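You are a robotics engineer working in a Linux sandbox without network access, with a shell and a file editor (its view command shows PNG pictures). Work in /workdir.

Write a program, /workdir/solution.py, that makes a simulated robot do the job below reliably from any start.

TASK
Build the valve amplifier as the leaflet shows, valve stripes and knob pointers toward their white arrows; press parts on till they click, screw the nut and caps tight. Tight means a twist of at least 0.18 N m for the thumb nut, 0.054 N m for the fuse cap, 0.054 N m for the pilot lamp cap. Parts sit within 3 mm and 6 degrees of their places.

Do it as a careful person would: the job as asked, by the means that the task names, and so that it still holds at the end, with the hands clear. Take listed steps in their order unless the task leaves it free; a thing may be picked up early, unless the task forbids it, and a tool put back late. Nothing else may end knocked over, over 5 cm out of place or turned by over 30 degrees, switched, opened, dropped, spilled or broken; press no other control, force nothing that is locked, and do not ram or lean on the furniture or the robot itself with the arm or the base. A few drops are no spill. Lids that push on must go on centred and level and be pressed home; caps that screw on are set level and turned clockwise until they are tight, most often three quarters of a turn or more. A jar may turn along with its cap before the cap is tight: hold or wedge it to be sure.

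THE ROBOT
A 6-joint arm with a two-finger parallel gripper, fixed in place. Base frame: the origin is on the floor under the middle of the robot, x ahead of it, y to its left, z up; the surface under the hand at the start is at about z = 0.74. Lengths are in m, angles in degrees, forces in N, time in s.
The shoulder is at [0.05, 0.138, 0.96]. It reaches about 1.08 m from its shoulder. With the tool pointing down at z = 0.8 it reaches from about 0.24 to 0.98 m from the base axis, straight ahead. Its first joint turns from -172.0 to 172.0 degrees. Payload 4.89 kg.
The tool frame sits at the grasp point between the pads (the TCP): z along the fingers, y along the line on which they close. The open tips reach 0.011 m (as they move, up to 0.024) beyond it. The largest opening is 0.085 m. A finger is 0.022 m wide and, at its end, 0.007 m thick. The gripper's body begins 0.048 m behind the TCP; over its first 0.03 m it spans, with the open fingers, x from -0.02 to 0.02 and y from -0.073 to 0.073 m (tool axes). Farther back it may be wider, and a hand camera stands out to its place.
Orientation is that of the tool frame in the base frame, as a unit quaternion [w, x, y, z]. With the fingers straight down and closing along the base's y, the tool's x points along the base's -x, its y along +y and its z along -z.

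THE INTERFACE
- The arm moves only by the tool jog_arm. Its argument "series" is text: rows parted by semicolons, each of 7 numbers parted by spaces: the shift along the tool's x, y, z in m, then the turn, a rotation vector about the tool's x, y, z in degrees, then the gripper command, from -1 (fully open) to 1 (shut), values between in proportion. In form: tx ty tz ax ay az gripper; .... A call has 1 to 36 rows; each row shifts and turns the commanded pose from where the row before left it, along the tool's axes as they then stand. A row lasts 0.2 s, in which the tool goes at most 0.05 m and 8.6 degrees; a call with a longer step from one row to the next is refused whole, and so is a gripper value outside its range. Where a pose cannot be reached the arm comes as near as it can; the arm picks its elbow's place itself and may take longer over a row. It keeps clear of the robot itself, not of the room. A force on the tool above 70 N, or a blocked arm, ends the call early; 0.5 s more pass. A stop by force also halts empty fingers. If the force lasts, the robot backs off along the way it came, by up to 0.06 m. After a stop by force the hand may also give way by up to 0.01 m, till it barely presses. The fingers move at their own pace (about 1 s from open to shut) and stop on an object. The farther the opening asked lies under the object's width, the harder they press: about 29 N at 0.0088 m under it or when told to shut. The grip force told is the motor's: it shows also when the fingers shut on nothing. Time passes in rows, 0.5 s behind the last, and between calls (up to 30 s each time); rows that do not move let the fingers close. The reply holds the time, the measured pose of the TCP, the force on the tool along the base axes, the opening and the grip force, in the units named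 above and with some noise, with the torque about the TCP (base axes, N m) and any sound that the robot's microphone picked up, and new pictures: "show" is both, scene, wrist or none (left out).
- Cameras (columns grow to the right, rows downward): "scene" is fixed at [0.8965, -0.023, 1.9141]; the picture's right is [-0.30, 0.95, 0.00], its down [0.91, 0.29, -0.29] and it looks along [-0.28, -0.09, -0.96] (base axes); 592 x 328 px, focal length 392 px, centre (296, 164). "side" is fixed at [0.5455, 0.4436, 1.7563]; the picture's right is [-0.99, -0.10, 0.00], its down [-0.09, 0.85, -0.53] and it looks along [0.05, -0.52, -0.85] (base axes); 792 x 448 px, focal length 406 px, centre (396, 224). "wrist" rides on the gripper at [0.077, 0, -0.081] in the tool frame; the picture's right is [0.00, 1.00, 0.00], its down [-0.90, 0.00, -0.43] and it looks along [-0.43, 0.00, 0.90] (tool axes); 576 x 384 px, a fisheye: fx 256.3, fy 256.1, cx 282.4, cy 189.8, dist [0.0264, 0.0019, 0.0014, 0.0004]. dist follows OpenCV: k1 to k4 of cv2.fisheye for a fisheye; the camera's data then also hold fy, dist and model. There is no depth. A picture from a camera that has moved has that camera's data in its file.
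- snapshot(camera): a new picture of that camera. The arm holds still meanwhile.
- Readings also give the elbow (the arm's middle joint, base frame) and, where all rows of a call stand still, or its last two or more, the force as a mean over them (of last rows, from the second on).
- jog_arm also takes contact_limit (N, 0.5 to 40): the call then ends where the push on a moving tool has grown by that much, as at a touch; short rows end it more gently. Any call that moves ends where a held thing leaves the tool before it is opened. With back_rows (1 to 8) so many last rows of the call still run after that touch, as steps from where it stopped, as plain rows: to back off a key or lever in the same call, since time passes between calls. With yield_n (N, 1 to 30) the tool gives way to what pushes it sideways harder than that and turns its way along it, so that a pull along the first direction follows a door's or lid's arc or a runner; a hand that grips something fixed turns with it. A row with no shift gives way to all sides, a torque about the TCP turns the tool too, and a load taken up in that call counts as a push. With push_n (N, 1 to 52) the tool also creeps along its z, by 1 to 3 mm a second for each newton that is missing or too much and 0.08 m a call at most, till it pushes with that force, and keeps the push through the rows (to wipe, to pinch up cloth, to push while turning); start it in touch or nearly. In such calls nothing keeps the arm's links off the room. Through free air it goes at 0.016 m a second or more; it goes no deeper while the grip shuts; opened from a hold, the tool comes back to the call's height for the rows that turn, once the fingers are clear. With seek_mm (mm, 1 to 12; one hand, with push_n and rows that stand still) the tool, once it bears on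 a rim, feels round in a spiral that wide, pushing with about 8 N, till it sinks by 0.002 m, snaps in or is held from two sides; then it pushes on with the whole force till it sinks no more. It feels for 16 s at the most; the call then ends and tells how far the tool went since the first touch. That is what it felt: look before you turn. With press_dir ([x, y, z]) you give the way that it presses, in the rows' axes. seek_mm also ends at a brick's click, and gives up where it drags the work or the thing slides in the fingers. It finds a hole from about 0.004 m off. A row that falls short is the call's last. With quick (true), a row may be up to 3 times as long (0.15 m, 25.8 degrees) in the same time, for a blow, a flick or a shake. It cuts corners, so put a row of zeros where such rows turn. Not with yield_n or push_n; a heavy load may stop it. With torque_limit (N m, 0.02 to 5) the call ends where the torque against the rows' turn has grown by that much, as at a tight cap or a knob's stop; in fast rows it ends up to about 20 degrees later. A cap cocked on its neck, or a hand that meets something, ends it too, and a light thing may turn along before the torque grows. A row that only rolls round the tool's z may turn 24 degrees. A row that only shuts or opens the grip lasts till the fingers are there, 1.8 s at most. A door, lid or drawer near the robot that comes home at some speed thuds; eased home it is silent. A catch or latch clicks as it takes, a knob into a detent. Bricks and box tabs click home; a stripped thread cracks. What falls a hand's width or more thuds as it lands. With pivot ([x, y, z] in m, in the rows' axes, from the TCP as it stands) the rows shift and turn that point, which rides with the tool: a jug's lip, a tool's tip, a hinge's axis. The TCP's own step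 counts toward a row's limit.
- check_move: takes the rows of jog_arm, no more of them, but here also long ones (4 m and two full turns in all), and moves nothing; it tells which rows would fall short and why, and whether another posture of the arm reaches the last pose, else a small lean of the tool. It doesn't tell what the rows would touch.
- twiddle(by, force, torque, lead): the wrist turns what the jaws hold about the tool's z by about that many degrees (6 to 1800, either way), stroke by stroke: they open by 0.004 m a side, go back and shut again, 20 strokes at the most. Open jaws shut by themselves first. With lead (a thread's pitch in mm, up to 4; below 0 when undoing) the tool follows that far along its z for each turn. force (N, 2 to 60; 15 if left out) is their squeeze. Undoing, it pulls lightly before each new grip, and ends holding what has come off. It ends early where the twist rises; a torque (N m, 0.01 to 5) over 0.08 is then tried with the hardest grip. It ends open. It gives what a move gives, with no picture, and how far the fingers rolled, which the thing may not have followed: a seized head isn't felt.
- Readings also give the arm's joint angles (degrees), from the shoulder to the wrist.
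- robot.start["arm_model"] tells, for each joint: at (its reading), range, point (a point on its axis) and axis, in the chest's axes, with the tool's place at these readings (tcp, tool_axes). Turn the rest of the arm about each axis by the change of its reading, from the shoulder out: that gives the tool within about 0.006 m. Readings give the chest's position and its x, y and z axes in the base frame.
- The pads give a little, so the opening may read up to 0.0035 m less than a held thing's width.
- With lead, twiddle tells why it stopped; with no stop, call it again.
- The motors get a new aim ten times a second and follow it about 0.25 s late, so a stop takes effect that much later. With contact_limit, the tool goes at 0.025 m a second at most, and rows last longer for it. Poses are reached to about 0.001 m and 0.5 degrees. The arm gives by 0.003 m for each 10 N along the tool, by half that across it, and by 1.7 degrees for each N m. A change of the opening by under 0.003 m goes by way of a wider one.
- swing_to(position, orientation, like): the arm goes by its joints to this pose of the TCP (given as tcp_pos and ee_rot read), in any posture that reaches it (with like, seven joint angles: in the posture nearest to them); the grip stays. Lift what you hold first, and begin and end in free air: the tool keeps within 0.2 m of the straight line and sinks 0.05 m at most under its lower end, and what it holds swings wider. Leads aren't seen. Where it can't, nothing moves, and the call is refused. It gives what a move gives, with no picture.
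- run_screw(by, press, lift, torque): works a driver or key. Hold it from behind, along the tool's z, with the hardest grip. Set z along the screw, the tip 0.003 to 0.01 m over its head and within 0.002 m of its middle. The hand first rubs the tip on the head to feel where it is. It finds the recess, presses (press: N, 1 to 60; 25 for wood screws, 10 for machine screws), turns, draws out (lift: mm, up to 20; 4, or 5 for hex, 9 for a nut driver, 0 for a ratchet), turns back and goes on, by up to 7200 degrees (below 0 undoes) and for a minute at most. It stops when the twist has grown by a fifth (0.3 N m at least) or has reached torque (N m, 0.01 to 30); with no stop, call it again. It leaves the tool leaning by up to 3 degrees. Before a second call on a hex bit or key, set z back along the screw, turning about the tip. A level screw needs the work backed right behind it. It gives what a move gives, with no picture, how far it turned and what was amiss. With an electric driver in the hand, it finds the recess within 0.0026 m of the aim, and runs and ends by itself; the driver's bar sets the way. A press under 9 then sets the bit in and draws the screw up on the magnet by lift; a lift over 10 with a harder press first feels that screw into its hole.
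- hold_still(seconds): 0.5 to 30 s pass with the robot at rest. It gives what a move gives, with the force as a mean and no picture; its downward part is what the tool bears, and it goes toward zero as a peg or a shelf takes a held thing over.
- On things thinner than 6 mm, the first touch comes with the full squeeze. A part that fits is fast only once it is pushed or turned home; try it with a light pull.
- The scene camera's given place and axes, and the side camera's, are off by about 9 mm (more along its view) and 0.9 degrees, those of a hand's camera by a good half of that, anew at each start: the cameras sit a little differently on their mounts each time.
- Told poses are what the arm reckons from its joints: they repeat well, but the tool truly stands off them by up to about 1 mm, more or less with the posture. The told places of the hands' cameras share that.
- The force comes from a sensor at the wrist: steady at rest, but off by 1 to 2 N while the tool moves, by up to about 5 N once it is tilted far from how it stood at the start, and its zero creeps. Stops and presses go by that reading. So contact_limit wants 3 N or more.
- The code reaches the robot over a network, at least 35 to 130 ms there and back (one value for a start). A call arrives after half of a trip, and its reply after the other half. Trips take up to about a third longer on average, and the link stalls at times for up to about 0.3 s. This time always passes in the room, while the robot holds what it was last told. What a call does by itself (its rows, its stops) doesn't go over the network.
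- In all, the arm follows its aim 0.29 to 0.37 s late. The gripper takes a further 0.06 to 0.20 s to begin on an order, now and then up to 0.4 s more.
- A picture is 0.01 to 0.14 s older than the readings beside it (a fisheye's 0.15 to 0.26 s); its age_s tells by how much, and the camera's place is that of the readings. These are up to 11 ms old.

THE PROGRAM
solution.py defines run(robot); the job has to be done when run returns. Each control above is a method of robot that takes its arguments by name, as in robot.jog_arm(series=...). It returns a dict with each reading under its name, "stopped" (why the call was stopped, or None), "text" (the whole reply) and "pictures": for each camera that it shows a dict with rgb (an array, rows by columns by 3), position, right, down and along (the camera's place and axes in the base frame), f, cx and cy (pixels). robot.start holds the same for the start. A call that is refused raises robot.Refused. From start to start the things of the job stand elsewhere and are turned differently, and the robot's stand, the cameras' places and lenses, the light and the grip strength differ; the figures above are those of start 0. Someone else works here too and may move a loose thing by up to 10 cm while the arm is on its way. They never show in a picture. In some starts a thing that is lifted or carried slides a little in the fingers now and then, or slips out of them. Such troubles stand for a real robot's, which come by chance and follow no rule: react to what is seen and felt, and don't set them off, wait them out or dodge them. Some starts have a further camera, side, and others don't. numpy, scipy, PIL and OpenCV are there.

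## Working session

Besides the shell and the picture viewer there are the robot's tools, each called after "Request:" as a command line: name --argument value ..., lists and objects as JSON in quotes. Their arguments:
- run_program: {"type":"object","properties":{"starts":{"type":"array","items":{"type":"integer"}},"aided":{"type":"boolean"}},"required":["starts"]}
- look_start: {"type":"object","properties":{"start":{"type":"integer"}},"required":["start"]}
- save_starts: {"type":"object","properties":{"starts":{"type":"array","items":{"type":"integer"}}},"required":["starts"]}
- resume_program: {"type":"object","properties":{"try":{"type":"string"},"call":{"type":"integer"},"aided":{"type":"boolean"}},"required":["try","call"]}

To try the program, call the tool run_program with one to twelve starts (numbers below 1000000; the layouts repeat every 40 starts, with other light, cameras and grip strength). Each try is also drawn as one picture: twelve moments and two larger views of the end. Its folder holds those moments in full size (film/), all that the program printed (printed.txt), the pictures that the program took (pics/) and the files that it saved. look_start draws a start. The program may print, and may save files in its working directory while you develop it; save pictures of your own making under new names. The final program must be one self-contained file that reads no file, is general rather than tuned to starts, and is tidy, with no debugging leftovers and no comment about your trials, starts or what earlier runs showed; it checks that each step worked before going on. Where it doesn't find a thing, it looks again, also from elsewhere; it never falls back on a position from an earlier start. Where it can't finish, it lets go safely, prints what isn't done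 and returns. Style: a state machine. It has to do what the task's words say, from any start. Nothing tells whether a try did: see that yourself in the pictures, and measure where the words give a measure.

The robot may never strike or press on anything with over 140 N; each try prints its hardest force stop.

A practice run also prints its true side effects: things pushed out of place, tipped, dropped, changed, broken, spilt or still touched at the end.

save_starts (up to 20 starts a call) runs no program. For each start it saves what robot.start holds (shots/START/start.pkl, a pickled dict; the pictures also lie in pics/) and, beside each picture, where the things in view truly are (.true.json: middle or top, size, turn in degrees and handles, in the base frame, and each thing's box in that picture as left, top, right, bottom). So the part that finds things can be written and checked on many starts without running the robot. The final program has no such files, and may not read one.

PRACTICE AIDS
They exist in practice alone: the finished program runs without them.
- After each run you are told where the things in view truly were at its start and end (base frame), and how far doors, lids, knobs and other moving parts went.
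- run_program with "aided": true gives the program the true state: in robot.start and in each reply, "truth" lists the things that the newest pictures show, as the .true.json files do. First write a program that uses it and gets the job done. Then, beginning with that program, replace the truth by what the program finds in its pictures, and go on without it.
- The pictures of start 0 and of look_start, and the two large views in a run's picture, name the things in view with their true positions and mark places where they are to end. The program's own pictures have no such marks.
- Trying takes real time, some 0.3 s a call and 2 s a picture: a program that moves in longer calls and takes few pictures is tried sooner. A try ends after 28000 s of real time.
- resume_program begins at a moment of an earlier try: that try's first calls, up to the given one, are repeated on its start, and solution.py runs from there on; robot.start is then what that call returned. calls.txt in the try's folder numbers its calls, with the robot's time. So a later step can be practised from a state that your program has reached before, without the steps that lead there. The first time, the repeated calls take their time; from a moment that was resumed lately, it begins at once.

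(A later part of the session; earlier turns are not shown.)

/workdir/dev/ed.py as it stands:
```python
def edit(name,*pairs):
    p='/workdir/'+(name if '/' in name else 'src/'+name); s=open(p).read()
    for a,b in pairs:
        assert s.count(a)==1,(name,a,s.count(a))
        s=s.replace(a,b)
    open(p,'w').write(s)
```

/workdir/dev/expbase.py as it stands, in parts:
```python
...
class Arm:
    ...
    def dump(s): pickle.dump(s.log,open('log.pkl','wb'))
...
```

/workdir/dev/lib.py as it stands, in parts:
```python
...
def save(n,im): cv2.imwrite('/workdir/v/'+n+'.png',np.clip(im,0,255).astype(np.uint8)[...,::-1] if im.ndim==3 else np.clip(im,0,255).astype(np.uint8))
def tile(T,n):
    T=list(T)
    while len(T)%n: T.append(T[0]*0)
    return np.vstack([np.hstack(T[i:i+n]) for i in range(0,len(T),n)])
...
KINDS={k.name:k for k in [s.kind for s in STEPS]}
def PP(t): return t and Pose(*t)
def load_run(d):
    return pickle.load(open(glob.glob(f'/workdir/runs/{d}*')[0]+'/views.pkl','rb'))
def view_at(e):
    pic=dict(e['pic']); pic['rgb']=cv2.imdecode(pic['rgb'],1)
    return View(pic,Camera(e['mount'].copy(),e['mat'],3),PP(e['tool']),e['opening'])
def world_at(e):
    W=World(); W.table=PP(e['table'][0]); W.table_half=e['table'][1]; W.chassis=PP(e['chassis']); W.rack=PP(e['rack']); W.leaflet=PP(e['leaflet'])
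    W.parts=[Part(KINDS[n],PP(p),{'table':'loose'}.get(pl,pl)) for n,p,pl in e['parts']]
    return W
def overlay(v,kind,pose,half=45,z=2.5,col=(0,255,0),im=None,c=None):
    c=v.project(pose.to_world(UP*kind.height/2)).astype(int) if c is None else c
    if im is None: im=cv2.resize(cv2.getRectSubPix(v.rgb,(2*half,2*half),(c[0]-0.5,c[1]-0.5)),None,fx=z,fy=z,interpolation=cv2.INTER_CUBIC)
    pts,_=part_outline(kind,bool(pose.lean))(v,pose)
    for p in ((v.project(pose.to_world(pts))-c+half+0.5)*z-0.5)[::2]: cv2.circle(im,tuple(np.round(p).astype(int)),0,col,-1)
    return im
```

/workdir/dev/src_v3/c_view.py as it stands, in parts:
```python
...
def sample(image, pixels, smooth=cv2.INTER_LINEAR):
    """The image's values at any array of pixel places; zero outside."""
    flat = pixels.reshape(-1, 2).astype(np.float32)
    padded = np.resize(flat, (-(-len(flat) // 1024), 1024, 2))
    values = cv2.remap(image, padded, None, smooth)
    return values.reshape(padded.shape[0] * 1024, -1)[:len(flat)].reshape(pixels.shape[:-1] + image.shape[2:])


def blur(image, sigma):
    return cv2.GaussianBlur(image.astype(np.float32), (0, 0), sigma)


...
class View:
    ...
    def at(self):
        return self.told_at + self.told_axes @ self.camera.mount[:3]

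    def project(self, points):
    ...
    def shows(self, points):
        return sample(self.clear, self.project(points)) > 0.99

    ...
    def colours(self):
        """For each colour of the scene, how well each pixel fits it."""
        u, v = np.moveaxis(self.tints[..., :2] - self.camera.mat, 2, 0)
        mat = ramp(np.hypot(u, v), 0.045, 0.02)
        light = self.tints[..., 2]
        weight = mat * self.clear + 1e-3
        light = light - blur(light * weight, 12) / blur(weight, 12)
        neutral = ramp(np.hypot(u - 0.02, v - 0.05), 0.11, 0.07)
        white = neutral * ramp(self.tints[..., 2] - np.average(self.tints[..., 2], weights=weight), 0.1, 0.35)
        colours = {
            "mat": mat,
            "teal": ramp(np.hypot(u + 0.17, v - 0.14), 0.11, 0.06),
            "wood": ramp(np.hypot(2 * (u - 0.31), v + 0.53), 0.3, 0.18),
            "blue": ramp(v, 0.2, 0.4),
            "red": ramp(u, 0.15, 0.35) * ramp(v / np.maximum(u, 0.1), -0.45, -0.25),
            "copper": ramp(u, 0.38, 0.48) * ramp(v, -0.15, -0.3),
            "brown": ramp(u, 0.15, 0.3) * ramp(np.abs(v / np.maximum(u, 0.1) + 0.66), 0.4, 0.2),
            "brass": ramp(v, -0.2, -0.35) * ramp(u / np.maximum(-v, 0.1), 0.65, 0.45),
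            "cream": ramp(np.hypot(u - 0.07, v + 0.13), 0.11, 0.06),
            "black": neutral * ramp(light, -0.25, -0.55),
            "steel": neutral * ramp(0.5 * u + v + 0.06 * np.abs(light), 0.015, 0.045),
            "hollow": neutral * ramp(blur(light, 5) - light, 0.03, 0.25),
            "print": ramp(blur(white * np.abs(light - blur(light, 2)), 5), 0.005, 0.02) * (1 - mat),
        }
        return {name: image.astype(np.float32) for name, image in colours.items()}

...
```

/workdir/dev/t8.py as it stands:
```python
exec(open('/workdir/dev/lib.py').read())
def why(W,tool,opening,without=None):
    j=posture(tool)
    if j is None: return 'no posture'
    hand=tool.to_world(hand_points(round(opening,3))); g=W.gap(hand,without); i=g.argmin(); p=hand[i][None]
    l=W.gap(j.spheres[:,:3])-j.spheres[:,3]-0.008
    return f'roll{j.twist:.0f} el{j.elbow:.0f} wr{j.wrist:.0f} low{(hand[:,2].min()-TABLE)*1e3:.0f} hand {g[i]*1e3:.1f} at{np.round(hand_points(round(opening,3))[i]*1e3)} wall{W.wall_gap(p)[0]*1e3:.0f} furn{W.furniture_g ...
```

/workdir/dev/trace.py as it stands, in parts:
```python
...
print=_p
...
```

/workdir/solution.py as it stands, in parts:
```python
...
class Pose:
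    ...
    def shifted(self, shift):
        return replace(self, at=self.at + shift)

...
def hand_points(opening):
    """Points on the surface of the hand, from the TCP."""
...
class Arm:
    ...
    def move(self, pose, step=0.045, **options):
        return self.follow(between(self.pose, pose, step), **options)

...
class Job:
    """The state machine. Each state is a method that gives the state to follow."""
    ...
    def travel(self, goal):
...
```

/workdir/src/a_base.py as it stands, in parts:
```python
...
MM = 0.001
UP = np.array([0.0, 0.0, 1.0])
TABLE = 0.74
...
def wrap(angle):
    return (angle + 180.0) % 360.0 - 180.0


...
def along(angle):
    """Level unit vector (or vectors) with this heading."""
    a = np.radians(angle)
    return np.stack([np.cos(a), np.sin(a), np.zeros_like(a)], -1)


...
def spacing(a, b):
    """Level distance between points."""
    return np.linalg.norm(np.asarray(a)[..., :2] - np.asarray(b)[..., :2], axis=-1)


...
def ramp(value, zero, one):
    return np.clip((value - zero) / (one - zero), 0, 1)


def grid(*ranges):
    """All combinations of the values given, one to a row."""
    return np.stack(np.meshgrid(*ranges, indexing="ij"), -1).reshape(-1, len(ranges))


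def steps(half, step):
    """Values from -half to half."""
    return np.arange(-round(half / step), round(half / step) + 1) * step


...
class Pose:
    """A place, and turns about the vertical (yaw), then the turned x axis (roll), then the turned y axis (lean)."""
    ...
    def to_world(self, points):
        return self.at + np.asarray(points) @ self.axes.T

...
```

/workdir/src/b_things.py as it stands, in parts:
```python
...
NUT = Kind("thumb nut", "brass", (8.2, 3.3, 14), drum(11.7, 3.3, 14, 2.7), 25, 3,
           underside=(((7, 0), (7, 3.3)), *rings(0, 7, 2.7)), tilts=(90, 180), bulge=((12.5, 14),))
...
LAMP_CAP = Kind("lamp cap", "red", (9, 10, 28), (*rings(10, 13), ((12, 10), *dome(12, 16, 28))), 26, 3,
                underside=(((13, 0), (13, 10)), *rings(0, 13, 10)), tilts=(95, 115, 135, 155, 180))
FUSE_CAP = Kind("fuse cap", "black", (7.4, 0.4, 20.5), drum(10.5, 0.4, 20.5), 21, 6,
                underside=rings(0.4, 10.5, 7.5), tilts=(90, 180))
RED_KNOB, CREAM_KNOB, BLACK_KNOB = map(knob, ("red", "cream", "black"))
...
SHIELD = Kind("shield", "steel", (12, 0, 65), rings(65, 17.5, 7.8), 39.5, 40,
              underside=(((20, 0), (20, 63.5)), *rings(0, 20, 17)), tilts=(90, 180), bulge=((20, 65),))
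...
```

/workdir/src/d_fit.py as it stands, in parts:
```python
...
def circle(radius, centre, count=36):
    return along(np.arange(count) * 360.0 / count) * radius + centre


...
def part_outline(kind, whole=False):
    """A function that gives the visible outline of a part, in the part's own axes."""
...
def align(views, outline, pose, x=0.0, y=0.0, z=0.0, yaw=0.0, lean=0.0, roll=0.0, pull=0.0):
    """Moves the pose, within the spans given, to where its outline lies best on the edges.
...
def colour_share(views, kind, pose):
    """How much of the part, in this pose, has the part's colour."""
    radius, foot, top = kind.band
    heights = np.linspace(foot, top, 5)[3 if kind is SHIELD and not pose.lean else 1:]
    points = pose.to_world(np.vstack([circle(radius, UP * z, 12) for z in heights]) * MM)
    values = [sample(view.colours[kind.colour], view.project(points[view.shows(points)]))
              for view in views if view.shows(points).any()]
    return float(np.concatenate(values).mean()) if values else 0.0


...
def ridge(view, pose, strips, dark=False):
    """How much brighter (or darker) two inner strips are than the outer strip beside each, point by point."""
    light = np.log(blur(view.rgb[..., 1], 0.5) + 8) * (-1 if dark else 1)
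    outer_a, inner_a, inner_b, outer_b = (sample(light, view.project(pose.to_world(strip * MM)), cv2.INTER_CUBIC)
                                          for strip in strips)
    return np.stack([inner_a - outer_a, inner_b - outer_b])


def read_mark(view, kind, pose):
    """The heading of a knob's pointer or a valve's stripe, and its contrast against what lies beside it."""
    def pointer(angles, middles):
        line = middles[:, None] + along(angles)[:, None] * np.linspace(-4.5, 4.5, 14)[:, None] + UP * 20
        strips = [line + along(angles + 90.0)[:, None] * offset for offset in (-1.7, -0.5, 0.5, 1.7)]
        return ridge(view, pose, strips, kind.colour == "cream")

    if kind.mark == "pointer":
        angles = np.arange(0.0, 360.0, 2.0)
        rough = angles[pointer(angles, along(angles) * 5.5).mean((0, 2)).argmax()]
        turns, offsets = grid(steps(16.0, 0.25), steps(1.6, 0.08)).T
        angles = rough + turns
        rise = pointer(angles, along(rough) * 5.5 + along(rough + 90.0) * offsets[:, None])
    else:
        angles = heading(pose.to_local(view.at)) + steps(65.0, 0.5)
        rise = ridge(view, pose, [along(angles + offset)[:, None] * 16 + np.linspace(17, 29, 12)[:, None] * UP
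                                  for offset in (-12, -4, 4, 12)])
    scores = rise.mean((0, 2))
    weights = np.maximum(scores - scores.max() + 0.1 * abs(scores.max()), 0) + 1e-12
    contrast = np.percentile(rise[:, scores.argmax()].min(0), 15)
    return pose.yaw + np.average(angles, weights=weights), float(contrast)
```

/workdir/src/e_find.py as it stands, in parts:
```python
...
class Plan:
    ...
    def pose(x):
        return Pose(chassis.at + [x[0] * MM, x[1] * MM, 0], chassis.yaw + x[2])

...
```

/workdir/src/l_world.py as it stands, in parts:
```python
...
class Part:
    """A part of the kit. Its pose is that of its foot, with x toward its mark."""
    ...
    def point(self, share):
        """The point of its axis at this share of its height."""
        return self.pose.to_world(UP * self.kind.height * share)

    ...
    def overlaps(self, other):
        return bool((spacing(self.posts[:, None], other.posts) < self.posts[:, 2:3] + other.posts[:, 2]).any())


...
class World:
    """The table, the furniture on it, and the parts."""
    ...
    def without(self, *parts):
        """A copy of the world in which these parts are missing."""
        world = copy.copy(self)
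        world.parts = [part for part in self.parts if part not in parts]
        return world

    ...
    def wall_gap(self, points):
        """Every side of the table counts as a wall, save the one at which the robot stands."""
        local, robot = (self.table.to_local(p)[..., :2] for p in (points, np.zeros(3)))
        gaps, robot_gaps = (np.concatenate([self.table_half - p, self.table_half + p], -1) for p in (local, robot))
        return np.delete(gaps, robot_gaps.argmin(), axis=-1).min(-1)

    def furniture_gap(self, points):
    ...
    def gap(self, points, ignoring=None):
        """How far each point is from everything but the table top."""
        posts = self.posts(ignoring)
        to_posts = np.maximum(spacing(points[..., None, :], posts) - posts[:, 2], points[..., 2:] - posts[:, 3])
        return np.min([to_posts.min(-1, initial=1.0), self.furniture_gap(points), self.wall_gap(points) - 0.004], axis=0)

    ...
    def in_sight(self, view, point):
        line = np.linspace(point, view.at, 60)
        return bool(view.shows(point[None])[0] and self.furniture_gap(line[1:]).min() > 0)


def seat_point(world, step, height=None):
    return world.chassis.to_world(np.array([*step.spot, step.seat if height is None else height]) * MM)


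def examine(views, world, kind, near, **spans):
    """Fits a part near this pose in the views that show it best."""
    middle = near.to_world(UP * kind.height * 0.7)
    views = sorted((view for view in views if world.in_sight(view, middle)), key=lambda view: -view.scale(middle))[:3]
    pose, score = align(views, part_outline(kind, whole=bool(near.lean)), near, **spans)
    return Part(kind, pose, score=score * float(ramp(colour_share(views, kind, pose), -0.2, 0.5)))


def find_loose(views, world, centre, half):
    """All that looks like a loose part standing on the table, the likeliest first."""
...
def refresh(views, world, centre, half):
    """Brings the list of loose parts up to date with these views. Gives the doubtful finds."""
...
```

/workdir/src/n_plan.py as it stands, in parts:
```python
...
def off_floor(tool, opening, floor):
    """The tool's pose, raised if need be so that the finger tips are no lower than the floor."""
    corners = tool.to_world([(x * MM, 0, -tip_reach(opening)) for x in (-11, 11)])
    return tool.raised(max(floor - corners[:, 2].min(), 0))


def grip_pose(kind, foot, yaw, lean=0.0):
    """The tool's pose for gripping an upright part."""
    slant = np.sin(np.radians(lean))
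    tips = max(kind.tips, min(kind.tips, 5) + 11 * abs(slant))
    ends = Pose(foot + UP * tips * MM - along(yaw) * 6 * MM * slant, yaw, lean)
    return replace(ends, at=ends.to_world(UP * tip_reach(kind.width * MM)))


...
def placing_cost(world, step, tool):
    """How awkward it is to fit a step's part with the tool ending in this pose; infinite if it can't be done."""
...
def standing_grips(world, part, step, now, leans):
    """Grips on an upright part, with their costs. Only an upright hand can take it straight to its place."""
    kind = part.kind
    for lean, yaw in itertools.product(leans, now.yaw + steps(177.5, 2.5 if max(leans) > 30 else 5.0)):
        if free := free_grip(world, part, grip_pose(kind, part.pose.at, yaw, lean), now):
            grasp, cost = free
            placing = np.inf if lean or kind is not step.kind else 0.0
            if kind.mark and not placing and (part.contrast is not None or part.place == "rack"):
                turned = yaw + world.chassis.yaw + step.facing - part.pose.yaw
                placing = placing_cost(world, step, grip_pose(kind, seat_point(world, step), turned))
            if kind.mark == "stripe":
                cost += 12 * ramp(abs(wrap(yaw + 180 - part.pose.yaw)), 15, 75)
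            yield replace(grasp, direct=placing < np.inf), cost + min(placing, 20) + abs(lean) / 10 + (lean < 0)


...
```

View /workdir/v/a.png

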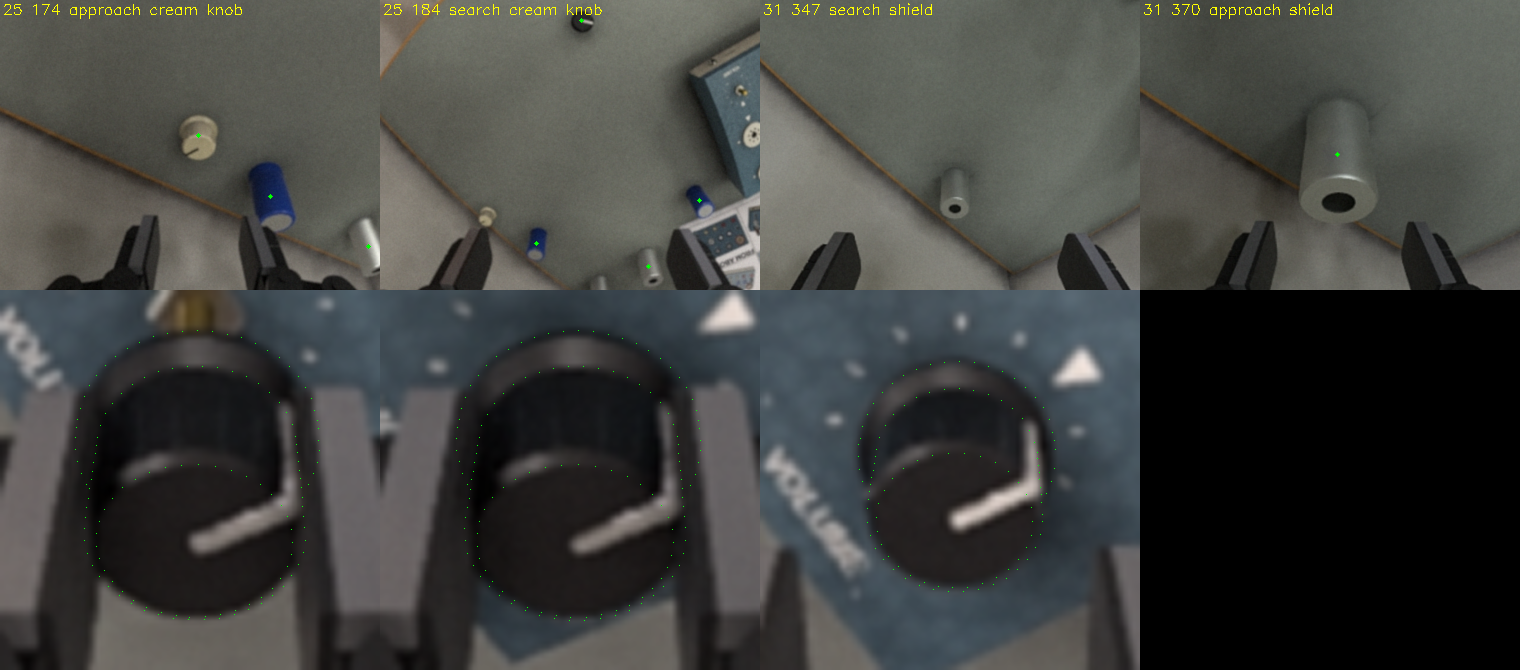

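```bash
cd /workdir; cat > dev/mk.py <<'EOF'
exec(open('/workdir/dev/lib.py').read())
import os
def collect():
    D=[]
    for d in sorted(glob.glob('runs/02[345]_*')):
        for e in load_run(d[5:]):
            if e['state'] in('insert','check') and e['part'] and 'knob' in e['part'][0] and e['truth']:
                v=view_at(e); k=KINDS[e['part'][0]]; t=v.tool
                p0=Pose(t.to_world(PP(e['held']).at),*t.angles+PP(e['held']).angles) if e['held'] else Pose(PP(e['part'][1]).at,t.yaw)
                tr=[x for x in e['truth'] if x['name']==k.name and spacing(x['centre'],p0.at)<0.01]
                if not tr: continue
                p,s=align([v],part_outline(k),p0,x=0.002,y=0.001,pull=0.03)
                D.append((d[5:],e['state'],k.name,{q:e[q] for q in('pic','mount','mat','tool','opening')},(p.at,*p.angles),tr[0]['yaw']+90))
    pickle.dump(D,open('/tmp/marks.pkl','wb'))
if not os.path.exists('/tmp/marks.pkl'): collect()
D=[(d,s,KINDS[k],view_at(e),PP(p),y) for d,s,k,e,p,y in pickle.load(open('/tmp/marks.pkl','rb'))]
def rm(view,kind,pose,half=4.5,mid=5.5,out=1.7,inn=0.5,z=20,agg='mean'):
    def pointer(angles,middles):
        line=middles[:,None]+along(angles)[:,None]*np.linspace(-half,half,14)[:,None]+UP*z
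        return ridge(view,pose,[line+along(angles+90.)[:,None]*o for o in(-out,-inn,inn,out)],kind.colour=='cream')
    angles=np.arange(0.,360,2.); rough=angles[pointer(angles,along(angles)*mid).mean((0,2)).argmax()]
    turns,offs=grid(steps(16.,.25),steps(1.6,.08)).T; angles=rough+turns
    rise=pointer(angles,along(rough)*mid+along(rough+90.)*offs[:,None]); sc=rise.mean((0,2))
    w=np.maximum(sc-sc.max()+0.1*abs(sc.max()),0)+1e-12
    return pose.yaw+np.average(angles,weights=w),np.percentile(rise[:,sc.argmax()].min(0),15)
def ev(**k):
    r=np.array([(wrap((a:=rm(v,kd,p,**k))[0]-y),a[1],s=='insert',wrap(y-v.tool.yaw)) for d,s,kd,v,p,y in D]); i=r[:,2]>0
    print(k,'held rms %.2f max %.1f'%(np.sqrt((r[i,0]**2).mean()),abs(r[i,0]).max()),'check rms %.2f max %.1f'%(np.sqrt((r[~i,0]**2).mean()),abs(r[~i,0]).max()),'cmin %.2f'%r[:,1].min(),flush=True); return r
if __name__=='__main__':
    r=ev(); print(len(D)); 
    for j in np.argsort(-abs(r[:,0]))[:10]: print(D[j][0],D[j][1],D[j][2].name,r[j].round(2))
    for k in (dict(half=4,mid=5),dict(half=3.5,mid=4.5),dict(half=4,mid=4.5),dict(half=3.75,mid=4.75),dict(half=4,mid=5,out=1.4),dict(half=4,mid=5,inn=0.3),dict(half=4,mid=5,inn=0.7,out=1.5)): ev(**k)
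EOF
python3 dev/mk.py
```

```text
{} held rms 1.01 max 4.4 check rms 0.59 max 1.6 cmin 0.25
154
025_start26 insert black knob [  4.38   0.73   1.   116.74]
023_start16 insert cream knob [  -3.65    0.25    1.   -103.88]
023_start0 insert black knob [-2.88  0.63  1.   82.81]
024_start19 insert red knob [  2.51   0.32   1.   -71.47]
024_start19 insert red knob [  2.31   0.32   1.   -71.12]
024_start23 insert black knob [-1.72  0.52  1.   29.2 ]
023_start15 check red knob [ -1.61   0.77   0.   137.62]
023_start16 check cream knob [-1.53  0.74  0.    4.5 ]
025_start28 insert black knob [-1.29  0.79  1.   30.32]
024_start18 insert red knob [  1.28   0.79   1.   157.39]
{'half': 4, 'mid': 5} held rms 0.88 max 3.4 check rms 0.61 max 1.8 cmin 0.28
{'half': 3.5, 'mid': 4.5} held rms 1.00 max 4.1 check rms 0.69 max 2.4 cmin 0.28
{'half': 4, 'mid': 4.5} held rms 0.91 max 3.4 check rms 0.66 max 2.1 cmin 0.28
{'half': 3.75, 'mid': 4.75} held rms 0.93 max 3.6 check rms 0.65 max 2.1 cmin 0.28
{'half': 4, 'mid': 5, 'out': 1.4} held rms 1.09 max 5.1 check rms 0.64 max 2.1 cmin 0.16
{'half': 4, 'mid': 5, 'inn': 0.3} held rms 0.92 max 3.8 check rms 0.56 max 1.3 cmin 0.30
{'half': 4, 'mid': 5, 'inn': 0.7, 'out': 1.5} held rms 0.93 max 3.6 check rms 0.90 max 3.9 cmin 0.19
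```

```bash
cd /workdir; cat > /tmp/c.py <<'EOF'
exec(open('/workdir/dev/t8.py').read())
R=load_run('025_start25'); e=min(R,key=lambda e:abs(e['n']-186)); W=world_at(e); at=np.array([.579,-.611,.74]); p=Part(CREAM_KNOB,Pose(at)); W.parts=[q for q in W.parts if spacing(q.pose.at,at)>0.01]+[p]
print('wall gap',W.wall_gap(at),W.table.yaw,[(q.kind.name,q.pose.at.round(3)) for q in W.loose])
for lean in (-22,-32,-38,-46,32,46):
  for d in (-15,0,15):
    yaw=W.table.yaw-90+d+(180 if lean>0 else 0)
    g=off_floor(grip_pose(p.kind,at,yaw,lean),0.0295,TABLE+0.003); print(lean,d,why(W,g,0.0295,at))
EOF
python3 /tmp/c.py
```

```text
wall gap 0.007000000000000006 0.0 [('capacitor', array([ 0.743, -0.312,  0.74 ])), ('capacitor', array([ 0.663, -0.57 ,  0.74 ])), ('shield', array([ 0.825, -0.444,  0.74 ])), ('black knob', array([ 0.44 , -0.321,  0.74 ])), ('shield', array([ 0.839, -0.558,  0.74 ])), ('shield', array([0.792, 0.273, 0.74 ])), ('cream knob', array([ 0.579, -0.611,  0.74 ]))]
-22 -15 roll49 el77 wr107 low6 hand -18.1 at[58. 25. 85.] wall-14 furn297 links 6 #30
-22 0 roll33 el81 wr102 low6 hand -12.1 at[ 58. -25.  85.] wall-8 furn299 links 8 #30
-22 15 roll17 el84 wr97 low6 hand -18.1 at[ 58. -25.  85.] wall-14 furn304 links 6 #29
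-32 -15 roll49 el80 wr115 low6 hand -14.6 at[ 11.  22. -24.] wall-11 furn294 links 29 #30
-32 0 roll32 el85 wr108 low6 hand -9.2 at[ 11.  14. -24.] wall-5 furn289 links 32 #29
-32 15 roll16 el89 wr100 low6 hand -14.6 at[ 11. -22. -24.] wall-11 furn300 links 29 #30
-38 -15 roll49 el81 wr120 low5 hand -14.4 at[ 11.  22. -24.] wall-10 furn293 links 34 #30
-38 0 roll31 el87 wr112 low5 hand -9.0 at[ 11.  14. -24.] wall-5 furn289 links 34 #29
-38 15 roll16 el92 wr102 low5 hand -14.4 at[ 11. -22. -24.] wall-10 furn300 links 41 #29
-46 -15 roll47 el82 wr127 low5 hand -13.9 at[ 11.  22. -24.] wall-10 furn293 links 20 #28
-46 0 roll30 el89 wr117 low5 hand -8.5 at[ 11.  14. -24.] wall-5 furn288 links 41 #30
-46 15 roll15 el94 wr105 low5 hand -13.9 at[ 11. -22. -24.] wall-10 furn299 links 48 #21
32 -15 roll-131 el80 wr115 low6 hand -35.3 at[-98. -20.  74.] wall-31 furn315 links 29 #30
32 0 roll-148 el85 wr108 low6 hand -31.3 at[-98. -20.  74.] wall-27 furn310 links 32 #29
32 15 roll-164 el89 wr100 low6 hand -35.3 at[-98.  20.  74.] wall-31 furn319 links 29 #30
46 -15 roll-133 el82 wr127 low5 hand -13.9 at[-11. -22. -24.] wall-10 furn293 links 20 #28
46 0 roll-150 el89 wr117 low5 hand -8.5 at[-11.  14. -24.] wall-5 furn293 links 41 #30
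46 15 roll-165 el94 wr105 low5 hand -13.9 at[-11.  22. -24.] wall-10 furn299 links 48 #21
```

```bash
cd /workdir; cat > /tmp/c.py <<'EOF'
import sys; sys.argv=['x']; __name__='m'
exec(open('/workdir/dev/mk.py').read())
r=ev(half=4,mid=5,inn=0.4); i=r[:,2]>0; a=np.abs(r[i,3]); 
for lo in range(0,180,30):
    m=(a>=lo)&(a<lo+30); print(lo,m.sum(),'rms %.2f max %.1f'%(np.sqrt((r[i,0][m]**2).mean()),abs(r[i,0][m]).max()))
E=[]
for d in sorted(glob.glob('runs/02[345]_*')):
    R=load_run(d[5:])
    for j,e in enumerate(R[:-1]):
        if e['state']=='aim' and R[j-1]['state']=='approach' and 'knob' in e['part'][0] and e['truth'] and e['part'][2]=='hand':
            p=PP(e['part'][1]); a=R[j-1]; tr=[x for x in a['truth'] if x['name']==e['part'][0] and spacing(x['centre'],p.at)<0.01]
            t2=[x for x in e['truth'] if x['name']==e['part'][0] and spacing(x['centre'],e['tool'][0])<0.02]
            if tr and t2: E.append((wrap(p.yaw-tr[0]['yaw']-90), wrap((t2[0]['yaw']-e['tool'][1])-(tr[0]['yaw']-a['tool'][1])), wrap(p.yaw-a['tool'][1])))
E=np.array(E); print(len(E),'approach read rms %.2f max %.1f'%(np.sqrt((E[:,0]**2).mean()),abs(E[:,0]).max())); print(np.sort(np.abs(E[:,1])).round(1))
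EOF
python3 /tmp/c.py
cat > dev/xwall.py <<'EOF'

def _probe(self):
    W,arm=self.world,self.arm; out=[]
    for x in (0.45,0.6):
        pts=np.array([[x,y,TABLE] for y in np.arange(-0.3,-0.9,-0.001)]); e=pts[np.argmin(np.abs(W.wall_gap(pts)))]
        yaw=W.table.yaw-90; arm.opening=0.02
        p=Pose(e-along(yaw)*0.045+UP*0.13,yaw,-45)
        try: self.travel(p)
        except Trouble as t: out.append(str(t)); continue
        ok=arm.move(arm.pose.shifted(along(yaw)*0.06),step=0.002,contact_limit=4)
        out.append((ok,round(W.wall_gap(arm.pose.to_world(hand_points(0.02))).min()*1e3,1),np.round(arm.reply['force'],1).tolist()))
        arm.move(arm.pose.shifted(-along(yaw)*0.05),step=0.01)
    _print(W.table.yaw,W.table.at.round(3),W.table_half,out)
Job.choose=_probe
EOF
cat src/*.py dev/trace.py dev/xwall.py > solution.py
```

```text
{'half': 4, 'mid': 5, 'inn': 0.4} held rms 0.90 max 3.6 check rms 0.57 max 1.3 cmin 0.29
0 11 rms 0.67 max 1.7
30 7 rms 0.30 max 0.6
60 17 rms 1.28 max 2.6
90 9 rms 1.45 max 3.6
120 23 rms 0.52 max 1.3
150 12 rms 0.70 max 2.0
77 approach read rms 0.86 max 4.0
[ 0.   0.   0.   0.   0.   0.1  0.1  0.1  0.1  0.1  0.1  0.1  0.1  0.1
  0.1  0.2  0.2  0.2  0.2  0.2  0.2  0.3  0.3  0.4  0.4  0.4  0.4  0.4
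  0.4  0.4  0.4  0.4  0.5  0.5  0.5  0.6  0.6  0.7  0.7  0.8  0.8  0.8
  0.8  0.8  0.8  0.9  0.9  1.1  1.1  2.5  3.9  4.2  4.6  4.7  4.9  5.1
  5.1  5.1  6.7  9.7  9.8  9.9 10.  10.2 10.4 13.  14.  14.4 14.6 14.9
 15.9 18.7 19.1 19.9 25.1 25.2 25.4]
```

Request:
run_program --starts '[25,31,14]' --aided true

```text
start 25: the program ran to its end; ended at 112 s after 36 calls; force stops 0; side effects: none; picture: runs/026_start25/film.png
truly, at the start (base frame, m): amplifier chassis middle [0.665, -0.087, 0.793], turned -91.0 degrees; ring transformer middle [0.626, -0.469, 0.755], turned -56.0 degrees; clamping washer middle [0.7, 0.265, 0.773], turned -89.0 degrees; fuse middle [0.702, 0.201, 0.768], turned -89.0 degrees; rectifier valve middle [0.699, 0.329, 0.802], turned -69.0 degrees; power valve middle [0.768, 0.266, 0.794], turned -104.0 degrees; power valve middle [0.767, 0.33, 0.794], turned -59.0 degrees; small valve middle [0.771, 0.138, 0.783], turned -114.0 degrees; small valve middle [0.703, 0.137, 0.783], turned -79.0 degrees; valve shield middle [0.823, -0.444, 0.772], turned 135.0 degrees; valve shield middle [0.837, -0.559, 0.772], turned -157.0 degrees; can capacitor middle [0.743, -0.313, 0.765], turned 118.0 degrees; can capacitor middle [0.661, -0.571, 0.765], turned -41.0 degrees; red knob middle [0.348, -0.258, 0.75], turned 106.0 degrees; cream knob middle [0.594, -0.369, 0.75], turned -94.0 degrees; cream knob middle [0.589, -0.567, 0.75], turned 159.0 degrees
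truly, at the end (base frame, m): amplifier chassis middle [0.665, -0.087, 0.793], turned -91.0 degrees; ring transformer middle [0.626, -0.469, 0.755], turned -56.0 degrees; clamping washer middle [0.7, 0.265, 0.773], turned -89.0 degrees; rectifier valve middle [0.699, 0.329, 0.802], turned -69.0 degrees; power valve middle [0.768, 0.266, 0.794], turned -104.0 degrees; power valve middle [0.767, 0.33, 0.794], turned -59.0 degrees; small valve middle [0.771, 0.138, 0.783], turned -114.0 degrees; small valve middle [0.703, 0.137, 0.783], turned -79.0 degrees; valve shield middle [0.823, -0.444, 0.772], turned 135.0 degrees; valve shield middle [0.837, -0.559, 0.772], turned -157.0 degrees; can capacitor middle [0.743, -0.313, 0.765], turned 118.0 degrees; can capacitor middle [0.661, -0.571, 0.765], turned -41.0 degrees; red knob middle [0.348, -0.258, 0.75], turned 106.0 degrees; cream knob middle [0.594, -0.369, 0.75], turned -94.0 degrees; cream knob middle [0.589, -0.567, 0.75], turned 159.0 degrees; black knob middle [0.439, -0.321, 0.75], turned -50.0 degrees
0.0 [0.696 0.018 0.74 ] [0.39  0.636] [(False, np.float64(-31.9), [0.3, 0.9, -0.7]), (False, np.float64(-31.7), [0.3, 0.9, -0.5])]
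left 20 []

start 31: the program ran to its end; ended at 109 s after 36 calls; force stops 0; side effects: none; picture: runs/026_start31/film.png
truly, at the start (base frame, m): amplifier chassis middle [0.562, -0.189, 0.793], turned 173.0 degrees; ring transformer middle [0.6, -0.507, 0.755], turned 165.0 degrees; clamping washer middle [0.468, 0.158, 0.773], turned -117.0 degrees; fuse middle [0.439, 0.101, 0.768], turned -117.0 degrees; rectifier valve middle [0.496, 0.216, 0.802], turned -97.0 degrees; power valve middle [0.528, 0.128, 0.794], turned -132.0 degrees; power valve middle [0.557, 0.185, 0.794], turned -87.0 degrees; small valve middle [0.471, 0.014, 0.783], turned -142.0 degrees; small valve middle [0.41, 0.044, 0.783], turned -107.0 degrees; valve shield middle [0.766, -0.662, 0.772], turned -158.0 degrees; valve shield middle [0.628, -0.361, 0.772], turned -172.0 degrees; can capacitor middle [0.326, -0.434, 0.765], turned -150.0 degrees; can capacitor middle [0.784, -0.461, 0.765], turned 117.0 degrees; red knob middle [0.43, -0.349, 0.75], turned 147.0 degrees; cream knob middle [0.445, -0.486, 0.75], turned -94.0 degrees; cream knob middle [0.536, -0.358, 0.75], turned 37.0 degrees
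truly, at the end (base frame, m): amplifier chassis middle [0.562, -0.189, 0.793], turned 173.0 degrees; ring transformer middle [0.6, -0.507, 0.755], turned 165.0 degrees; clamping washer middle [0.468, 0.158, 0.773], turned -117.0 degrees; fuse middle [0.439, 0.101, 0.768], turned -117.0 degrees; rectifier valve middle [0.496, 0.216, 0.802], turned -97.0 degrees; power valve middle [0.528, 0.128, 0.794], turned -132.0 degrees; power valve middle [0.557, 0.185, 0.794], turned -87.0 degrees; small valve middle [0.471, 0.014, 0.783], turned -142.0 degrees; small valve middle [0.41, 0.044, 0.783], turned -107.0 degrees; valve shield middle [0.766, -0.662, 0.772], turned -158.0 degrees; valve shield middle [0.628, -0.361, 0.772], turned -172.0 degrees; can capacitor middle [0.326, -0.434, 0.765], turned -150.0 degrees; can capacitor middle [0.784, -0.461, 0.765], turned 117.0 degrees; red knob middle [0.43, -0.349, 0.75], turned 147.0 degrees; cream knob middle [0.445, -0.486, 0.75], turned -94.0 degrees; cream knob middle [0.536, -0.358, 0.75], turned 37.0 degrees
0.0 [ 0.648 -0.036  0.74 ] [0.39 0.69] [(False, np.float64(-23.6), [0.2, 1.4, 0.0]), (False, np.float64(-23.7), [0.2, 1.0, -0.1])]
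left 20 []

start 14: the program ran to its end; ended at 114 s after 36 calls; force stops 0; side effects: none; picture: runs/026_start14/film.png
truly, at the start (base frame, m): amplifier chassis middle [0.689, -0.078, 0.793], turned -82.0 degrees; ring transformer middle [0.664, -0.331, 0.755], turned -88.0 degrees; clamping washer middle [0.717, 0.284, 0.773], turned -78.0 degrees; fuse middle [0.729, 0.221, 0.768], turned -78.0 degrees; rectifier valve middle [0.704, 0.347, 0.802], turned -58.0 degrees; power valve middle [0.783, 0.298, 0.794], turned -93.0 degrees; power valve middle [0.77, 0.361, 0.794], turned -48.0 degrees; small valve middle [0.809, 0.172, 0.783], turned -103.0 degrees; small valve middle [0.742, 0.159, 0.783], turned -68.0 degrees; valve shield middle [0.59, -0.526, 0.772], turned 82.0 degrees; valve shield middle [0.522, -0.263, 0.772], turned -101.0 degrees; can capacitor middle [0.837, -0.482, 0.765], turned 110.0 degrees; can capacitor middle [0.607, -0.401, 0.765], turned -11.0 degrees; red knob middle [0.716, -0.585, 0.75], turned -94.0 degrees; cream knob middle [0.736, -0.301, 0.75], turned 174.0 degrees; cream knob middle [0.735, -0.42, 0.75], turned -91.0 degrees
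truly, at the end (base frame, m): amplifier chassis middle [0.689, -0.078, 0.793], turned -82.0 degrees; ring transformer middle [0.664, -0.331, 0.755], turned -88.0 degrees; clamping washer middle [0.717, 0.284, 0.773], turned -78.0 degrees; fuse middle [0.729, 0.221, 0.768], turned -78.0 degrees; rectifier valve middle [0.704, 0.347, 0.802], turned -58.0 degrees; power valve middle [0.783, 0.298, 0.794], turned -93.0 degrees; power valve middle [0.77, 0.361, 0.794], turned -48.0 degrees; small valve middle [0.809, 0.172, 0.783], turned -103.0 degrees; small valve middle [0.742, 0.159, 0.783], turned -68.0 degrees; valve shield middle [0.59, -0.526, 0.772], turned 82.0 degrees; valve shield middle [0.522, -0.263, 0.772], turned -101.0 degrees; can capacitor middle [0.837, -0.482, 0.765], turned 110.0 degrees; can capacitor middle [0.607, -0.401, 0.765], turned -11.0 degrees; red knob middle [0.716, -0.585, 0.75], turned -94.0 degrees; cream knob middle [0.736, -0.301, 0.75], turned 174.0 degrees; cream knob middle [0.735, -0.42, 0.75], turned -91.0 degrees
0.0 [0.747 0.018 0.74 ] [0.387 0.636] [(False, np.float64(-31.8), [-0.5, 1.8, 1.2]), (False, np.float64(-31.9), [-0.5, 1.9, 1.2])]
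left 20 []
```

```bash
cd /workdir; cat > /tmp/e1.py <<'EOF'
exec(open('/workdir/dev/ed.py').read())
edit('d_fit.py',
('''    radius, foot, top = kind.band
    heights = np.linspace(foot, top, 5)[3 if kind is SHIELD and not pose.lean else 1:]
    points = pose.to_world(np.vstack([circle(radius, UP * z, 12) for z in heights]) * MM)
    values = [sample(view.colours[kind.colour], view.project(points[view.shows(points)]))
              for view in views if view.shows(points).any()]
    return float(np.concatenate(values).mean()) if values else 0.0
''','''    def share(colour, radius, heights):
        points = pose.to_world(np.vstack([circle(radius, UP * z, 12) for z in heights]) * MM)
        values = [sample(view.colours[colour], view.project(points[view.shows(points)]))
                  for view in views if view.shows(points).any()]
        return float(np.concatenate(values).mean()) if values else 0.0

    radius, foot, top = kind.band
    if kind is SHIELD and not pose.lean:   # bright steel may mirror the mat, but the hole in its top stays dark
        return max(share(kind.colour, radius, [top]), share("hollow", 4, [top]) - 0.3)
    return share(kind.colour, radius, np.linspace(foot, top, 5)[1:])
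'''),
("np.linspace(-4.5, 4.5, 14)","np.linspace(-4, 4, 14)"),
("(-1.7, -0.5, 0.5, 1.7)","(-1.7, -0.4, 0.4, 1.7)"),
("along(angles) * 5.5","along(angles) * 5"),("along(rough) * 5.5","along(rough) * 5"))
edit('l_world.py',
("self.wall_gap(points) - 0.004","self.wall_gap(points) + 0.008"),
('''        """Every side of the table counts as a wall, save the one at which the robot stands."""''',
'''        """How far points are inside the table's edges; a wall may stand a little past any but the robot's."""'''),
('''        line = np.linspace(point, view.at, 60)
        return bool(view.shows(point[None])[0] and self.furniture_gap(line[1:]).min() > 0)
''','''        """Whether a point is in the picture, and not behind the furniture or the parts that stand on that."""
        if not view.shows(point[None])[0]:
            return False
        return self.without(*self.loose).gap(np.linspace(point, view.at, 60)[1:], point).min() > 0
'''))
edit('n_plan.py',
('''                placing = placing_cost(world, step, grip_pose(kind, seat_point(world, step), turned))
''','''                placing = placing_cost(world, step, grip_pose(kind, seat_point(world, step), turned))
                cost += 3 * ramp(abs(along(yaw - part.pose.yaw)[1]), 0.7, 0.9)   # a mark beside a finger reads badly
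'''))
EOF
python3 /tmp/e1.py; cat > /tmp/c.py <<'EOF'
exec(open('/workdir/dev/lib.py').read())
from collections import defaultdict
for d in sorted(glob.glob('runs/025_*'))+['runs/023_start11']:
    E=load_run(d[5:]); S=[e for e in E if e['state'] in('survey','calibrate')]; e=E[len(S)]; W=world_at(e); old=W.loose
    V=[view_at({**s,'mount':e['mount'],'mat':e['mat']}) for s in S]
    W.parts=[p for p in W.parts if p.place=='rack']; t=time.time(); doubt=refresh(V,W,(0.62,-0.25),(0.55,0.7))
    print(d[5:],len(old),len(W.loose),f'{time.time()-t:.0f}s',' '.join(f'{p.kind.name[:5]}{p.score:.2f}' for p in W.loose if p.kind is SHIELD or p.score<0.52),'|',' '.join(f'{p.kind.name[:5]}{p.score:.2f}' for p in doubt[:3]))
R=load_run('025_start31'); e=min(R,key=lambda e:abs(e['n']-370)); print(examine([view_at(e)],world_at(e),SHIELD,PP(e['part'][1]),x=.008,y=.008).score)
EOF
python3 /tmp/c.py
```

```text
025_start24 10 9 3s red k0.51 | shiel0.43 shiel0.35 thumb0.34
025_start25 13 12 2s shiel0.55 shiel0.47 | shiel0.24 shiel0.22 shiel0.21
025_start26 12 12 2s shiel0.71 shiel0.50 black0.48 | shiel0.28 shiel0.27 shiel0.26
025_start27 12 12 2s shiel0.75 thumb0.51 shiel0.49 | shiel0.32 shiel0.30 shiel0.28
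025_start28 8 10 2s shiel0.61 cream0.49 red k0.49 | thumb0.41 shiel0.38 shiel0.32
025_start29 12 11 3s shiel0.65 shiel0.64 red k0.52 black0.51 cream0.49 | lamp 0.41 shiel0.29 shiel0.28
025_start30 12 11 2s shiel0.76 trans0.51 red k0.51 shiel0.46 | fuse 0.30 shiel0.29 lamp 0.28
025_start31 11 11 2s shiel0.64 thumb0.48 | shiel0.37 shiel0.24 shiel0.23
023_start11 11 11 2s shiel0.68 lamp 0.50 | shiel0.33 shiel0.32 shiel0.32
0.20884458722785737
```

```bash
cd /workdir; cat > /tmp/c.py <<'EOF'
exec(open('/workdir/dev/lib.py').read())
for d in ('025_start24','025_start25','025_start29','025_start30'):
    E=load_run(d); S=[e for e in E if e['state'] in('survey','calibrate')]; e=E[len(S)]; W=world_at(e); old=W.loose
    V=[view_at({**s,'mount':e['mount'],'mat':e['mat']}) for s in S]
    W.parts=[p for p in W.parts if p.place=='rack']; doubt=refresh(V,W,(0.62,-0.25),(0.55,0.7))
    print(d,[(p.kind.name,p.pose.at[:2].round(3),[round(q.score,2) for q in doubt if q.overlaps(p)]) for p in old if not any(map(p.overlaps,W.loose))])
rows=[]
for d in sorted(glob.glob('runs/02[345]_*')):
    for e in load_run(d[5:]):
        if e['state']=='approach' and e['part'][0]=='shield':
            v=view_at(e); p,s=align([v],part_outline(SHIELD),Pose(PP(e['part'][1]).at),x=0.008,y=0.008)
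            f=lambda c,r:sample(v.colours[c],v.project(p.to_world(circle(r,UP*65,12)*MM))).mean()
            rows.append((s,f('steel',12),f('hollow',4),f('hollow',6),f('black',4)))
rows=np.array(rows); print(rows[np.argsort(rows[:,1])][:12].round(2)); print(np.percentile(rows[rows[:,0]>.55],[0,10,50],axis=0).round(2))
EOF
python3 /tmp/c.py
```

```text
025_start24 [('thumb nut', array([ 0.559, -0.449]), [0.34])]
025_start25 [('shield', array([0.792, 0.273]), [0.15])]
025_start29 [('lamp cap', array([ 0.719, -0.453]), [0.41])]
025_start30 [('fuse cap', array([ 0.566, -0.336]), [0.3])]
[[0.17 0.   0.   0.   0.  ]
 [0.84 0.   0.   0.   0.  ]
 [0.72 0.   0.11 0.03 0.14]
 [0.63 0.02 1.   0.74 0.94]
 [0.66 0.02 1.   0.88 0.94]
 [0.58 0.06 0.99 0.82 0.86]
 [0.64 0.11 1.   0.9  0.9 ]
 [0.63 0.13 0.99 0.9  0.87]
 [0.24 0.19 0.   0.   0.  ]
 [0.22 0.4  0.   0.   0.  ]
 [0.84 0.5  0.54 0.89 0.89]
 [0.83 0.56 0.69 0.85 0.89]]
[[0.56 0.   0.   0.   0.  ]
 [0.63 0.12 0.43 0.75 0.34]
 [0.81 1.   0.88 0.95 0.88]]
```

```bash
cd /workdir; cat > /tmp/c.py <<'EOF'
exec(open('/workdir/dev/lib.py').read())
new=World.in_sight
def old_sight(self,view,point): return bool(view.shows(point[None])[0] and self.furniture_gap(np.linspace(point,view.at,60)[1:]).min()>0)
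T=[]
for d,k,at in (('025_start24',NUT,[.559,-.449]),('025_start29',LAMP_CAP,[.719,-.453]),('025_start30',FUSE_CAP,[.566,-.336])):
    E=load_run(d); S=[e for e in E if e['state'] in('survey','calibrate')]; e=E[len(S)]; W=world_at(e)
    V=[view_at({**s,'mount':e['mount'],'mat':e['mat']}) for s in S]; W.parts=[p for p in W.parts if p.place=='rack']
    for f in (old_sight,new):
        World.in_sight=f; print(d,[round(p.score,2) for p in find_loose(V,W,at,(.05,.05))[:2]],round(examine(V,W,k,Pose(np.r_[at,TABLE]),x=.01,y=.01).score,2),[int(W.in_sight(v,np.r_[at,.755])) for v in V])
    print(open(f'runs/{d}/trace.txt').read().split('stock [')[1].split('\n')[0][25:])
for d in sorted(glob.glob('runs/02[345]_*')):
    for e in load_run(d[5:]):
        if e['state']=='approach' and e['part'][0]=='shield':
            v=view_at(e); p,s=align([v],part_outline(SHIELD),Pose(PP(e['part'][1]).at),x=0.008,y=0.008)
            if s>.7 and colour_share([v],SHIELD,p)<0.1: T.append(overlay(v,SHIELD,p,half=90,z=1.8)); print(d,e['n'],s,e['mat'])
save('a',tile(T,len(T)))
EOF
python3 /tmp/c.py
```

```text
025_start24 [0.76, 0.53] 0.34 [1, 1, 1, 1, 0, 0, 0, 1, 1, 1, 1, 1, 1, 0]
025_start24 [0.76, 0.53] 0.34 [1, 1, 1, 1, 0, 0, 0, 1, 1, 1, 1, 1, 1, 0]
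8.5] transformer:0.77 fuse cap:0.71 capacitor:0.68 lamp cap:0.62 capacitor:0.60 cream knob:0.56 thumb nut:0.53 black knob:0.53 cream knob:0.53 lamp cap:0.51
025_start29 [0.43, 0.41] 0.41 [1, 1, 1, 1, 0, 1, 0, 1, 1, 1, 1, 1, 1, 0]
025_start29 [0.43, 0.41] 0.41 [1, 1, 1, 1, 0, 1, 0, 1, 1, 1, 1, 1, 1, 0]
.7] transformer:0.79 fuse cap:0.74 thumb nut:0.68 shield:0.65 lamp cap:0.65 capacitor:0.64 capacitor:0.60 cream knob:0.60 black knob:0.59 red knob:0.58 cream knob:0.57 shield:0.56
025_start30 [0.5, 0.49] 0.49 [1, 1, 1, 1, 0, 0, 0, 1, 1, 1, 1, 0, 1, 0]
025_start30 [0.5, 0.49] 0.49 [1, 1, 1, 1, 0, 0, 0, 1, 1, 1, 1, 0, 1, 0]
.5] shield:0.76 thumb nut:0.71 transformer:0.69 lamp cap:0.66 cream knob:0.64 fuse cap:0.63 capacitor:0.60 lamp cap:0.59 cream knob:0.59 capacitor:0.58 black knob:0.57 shield:0.46
runs/025_start31 345 0.8362969103965554 [-0.04556409 -0.05108006]
runs/025_start31 370 0.7208100471387953 [-0.04556409 -0.05108006]
```

View /workdir/v/a.png

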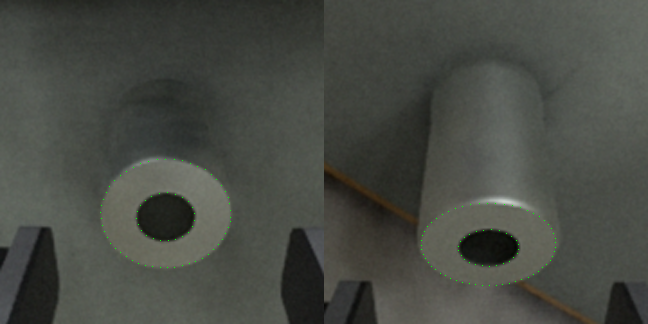

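```bash
cd /workdir; cat > /tmp/e1.py <<'EOF'
exec(open('/workdir/dev/ed.py').read())
edit('d_fit.py',('share("hollow", 4, [top]) - 0.3','share("dark", 4, [top]) - 0.3'),("may mirror the mat,","may mirror the room,"))
edit('c_view.py',('''            "black": neutral * ramp(light, -0.25, -0.55),
''','''            "dark": ramp(light, -0.25, -0.55),
            "black": neutral * ramp(light, -0.25, -0.55),
'''),
('''            "hollow": neutral * ramp(blur(light, 5) - light, 0.03, 0.25),''','''            "hollow": ramp(np.hypot(u, v), 0.2, 0.12) * ramp(blur(light, 5) - light, 0.03, 0.25),'''))
EOF
python3 /tmp/e1.py; cat > /tmp/c.py <<'EOF'
exec(open('/workdir/dev/lib.py').read())
S=[]
for d in sorted(glob.glob('runs/02[345]_*')):
    E=load_run(d[5:]); tru=[t['centre'] for e in E[:14] for t in e['truth'] or [] if 'shield' in t['name']]
    for e in E:
        if e['state']=='approach' and e['part'][0]=='shield': S.append(round(examine([view_at(e)],world_at(e),SHIELD,Pose(PP(e['part'][1]).at),x=.008,y=.008).score,2))
    if d[5:8]!='025': continue
    C=[e for e in E if e['state'] in('survey','calibrate')]; e=E[len(C)]; W=world_at(e)
    V=[view_at({**s,'mount':e['mount'],'mat':e['mat']}) for s in C]; W.parts=[p for p in W.parts if p.place=='rack']
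    F=[p for p in find_loose(V,W,(0.62,-0.25),(0.55,0.7)) if p.kind is SHIELD][:4]
    print(d[5:],[(round(p.score,2),any(spacing(p.pose.at,t)<.012 for t in tru)) for p in F])
print(sorted(S)[:14])
EOF
python3 /tmp/c.py; ./build.sh
```

```text
025_start24 [(0.43, True), (0.35, True), (0.3, False), (0.29, False)]
025_start25 [(0.55, True), (0.47, True), (0.24, False), (0.22, False)]
025_start26 [(0.71, True), (0.5, True), (0.28, False), (0.27, False)]
025_start27 [(0.75, True), (0.49, True), (0.33, False), (0.3, False)]
025_start28 [(0.61, True), (0.38, True), (0.32, False), (0.24, False)]
025_start29 [(0.65, True), (0.64, True), (0.31, False), (0.29, False)]
025_start30 [(0.76, True), (0.46, True), (0.29, False), (0.26, False)]
025_start31 [(0.64, True), (0.37, True), (0.24, False), (0.23, False)]
[0.05, 0.14, 0.19, 0.56, 0.58, 0.59, 0.6, 0.63, 0.63, 0.64, 0.66, 0.66, 0.67, 0.67]
```

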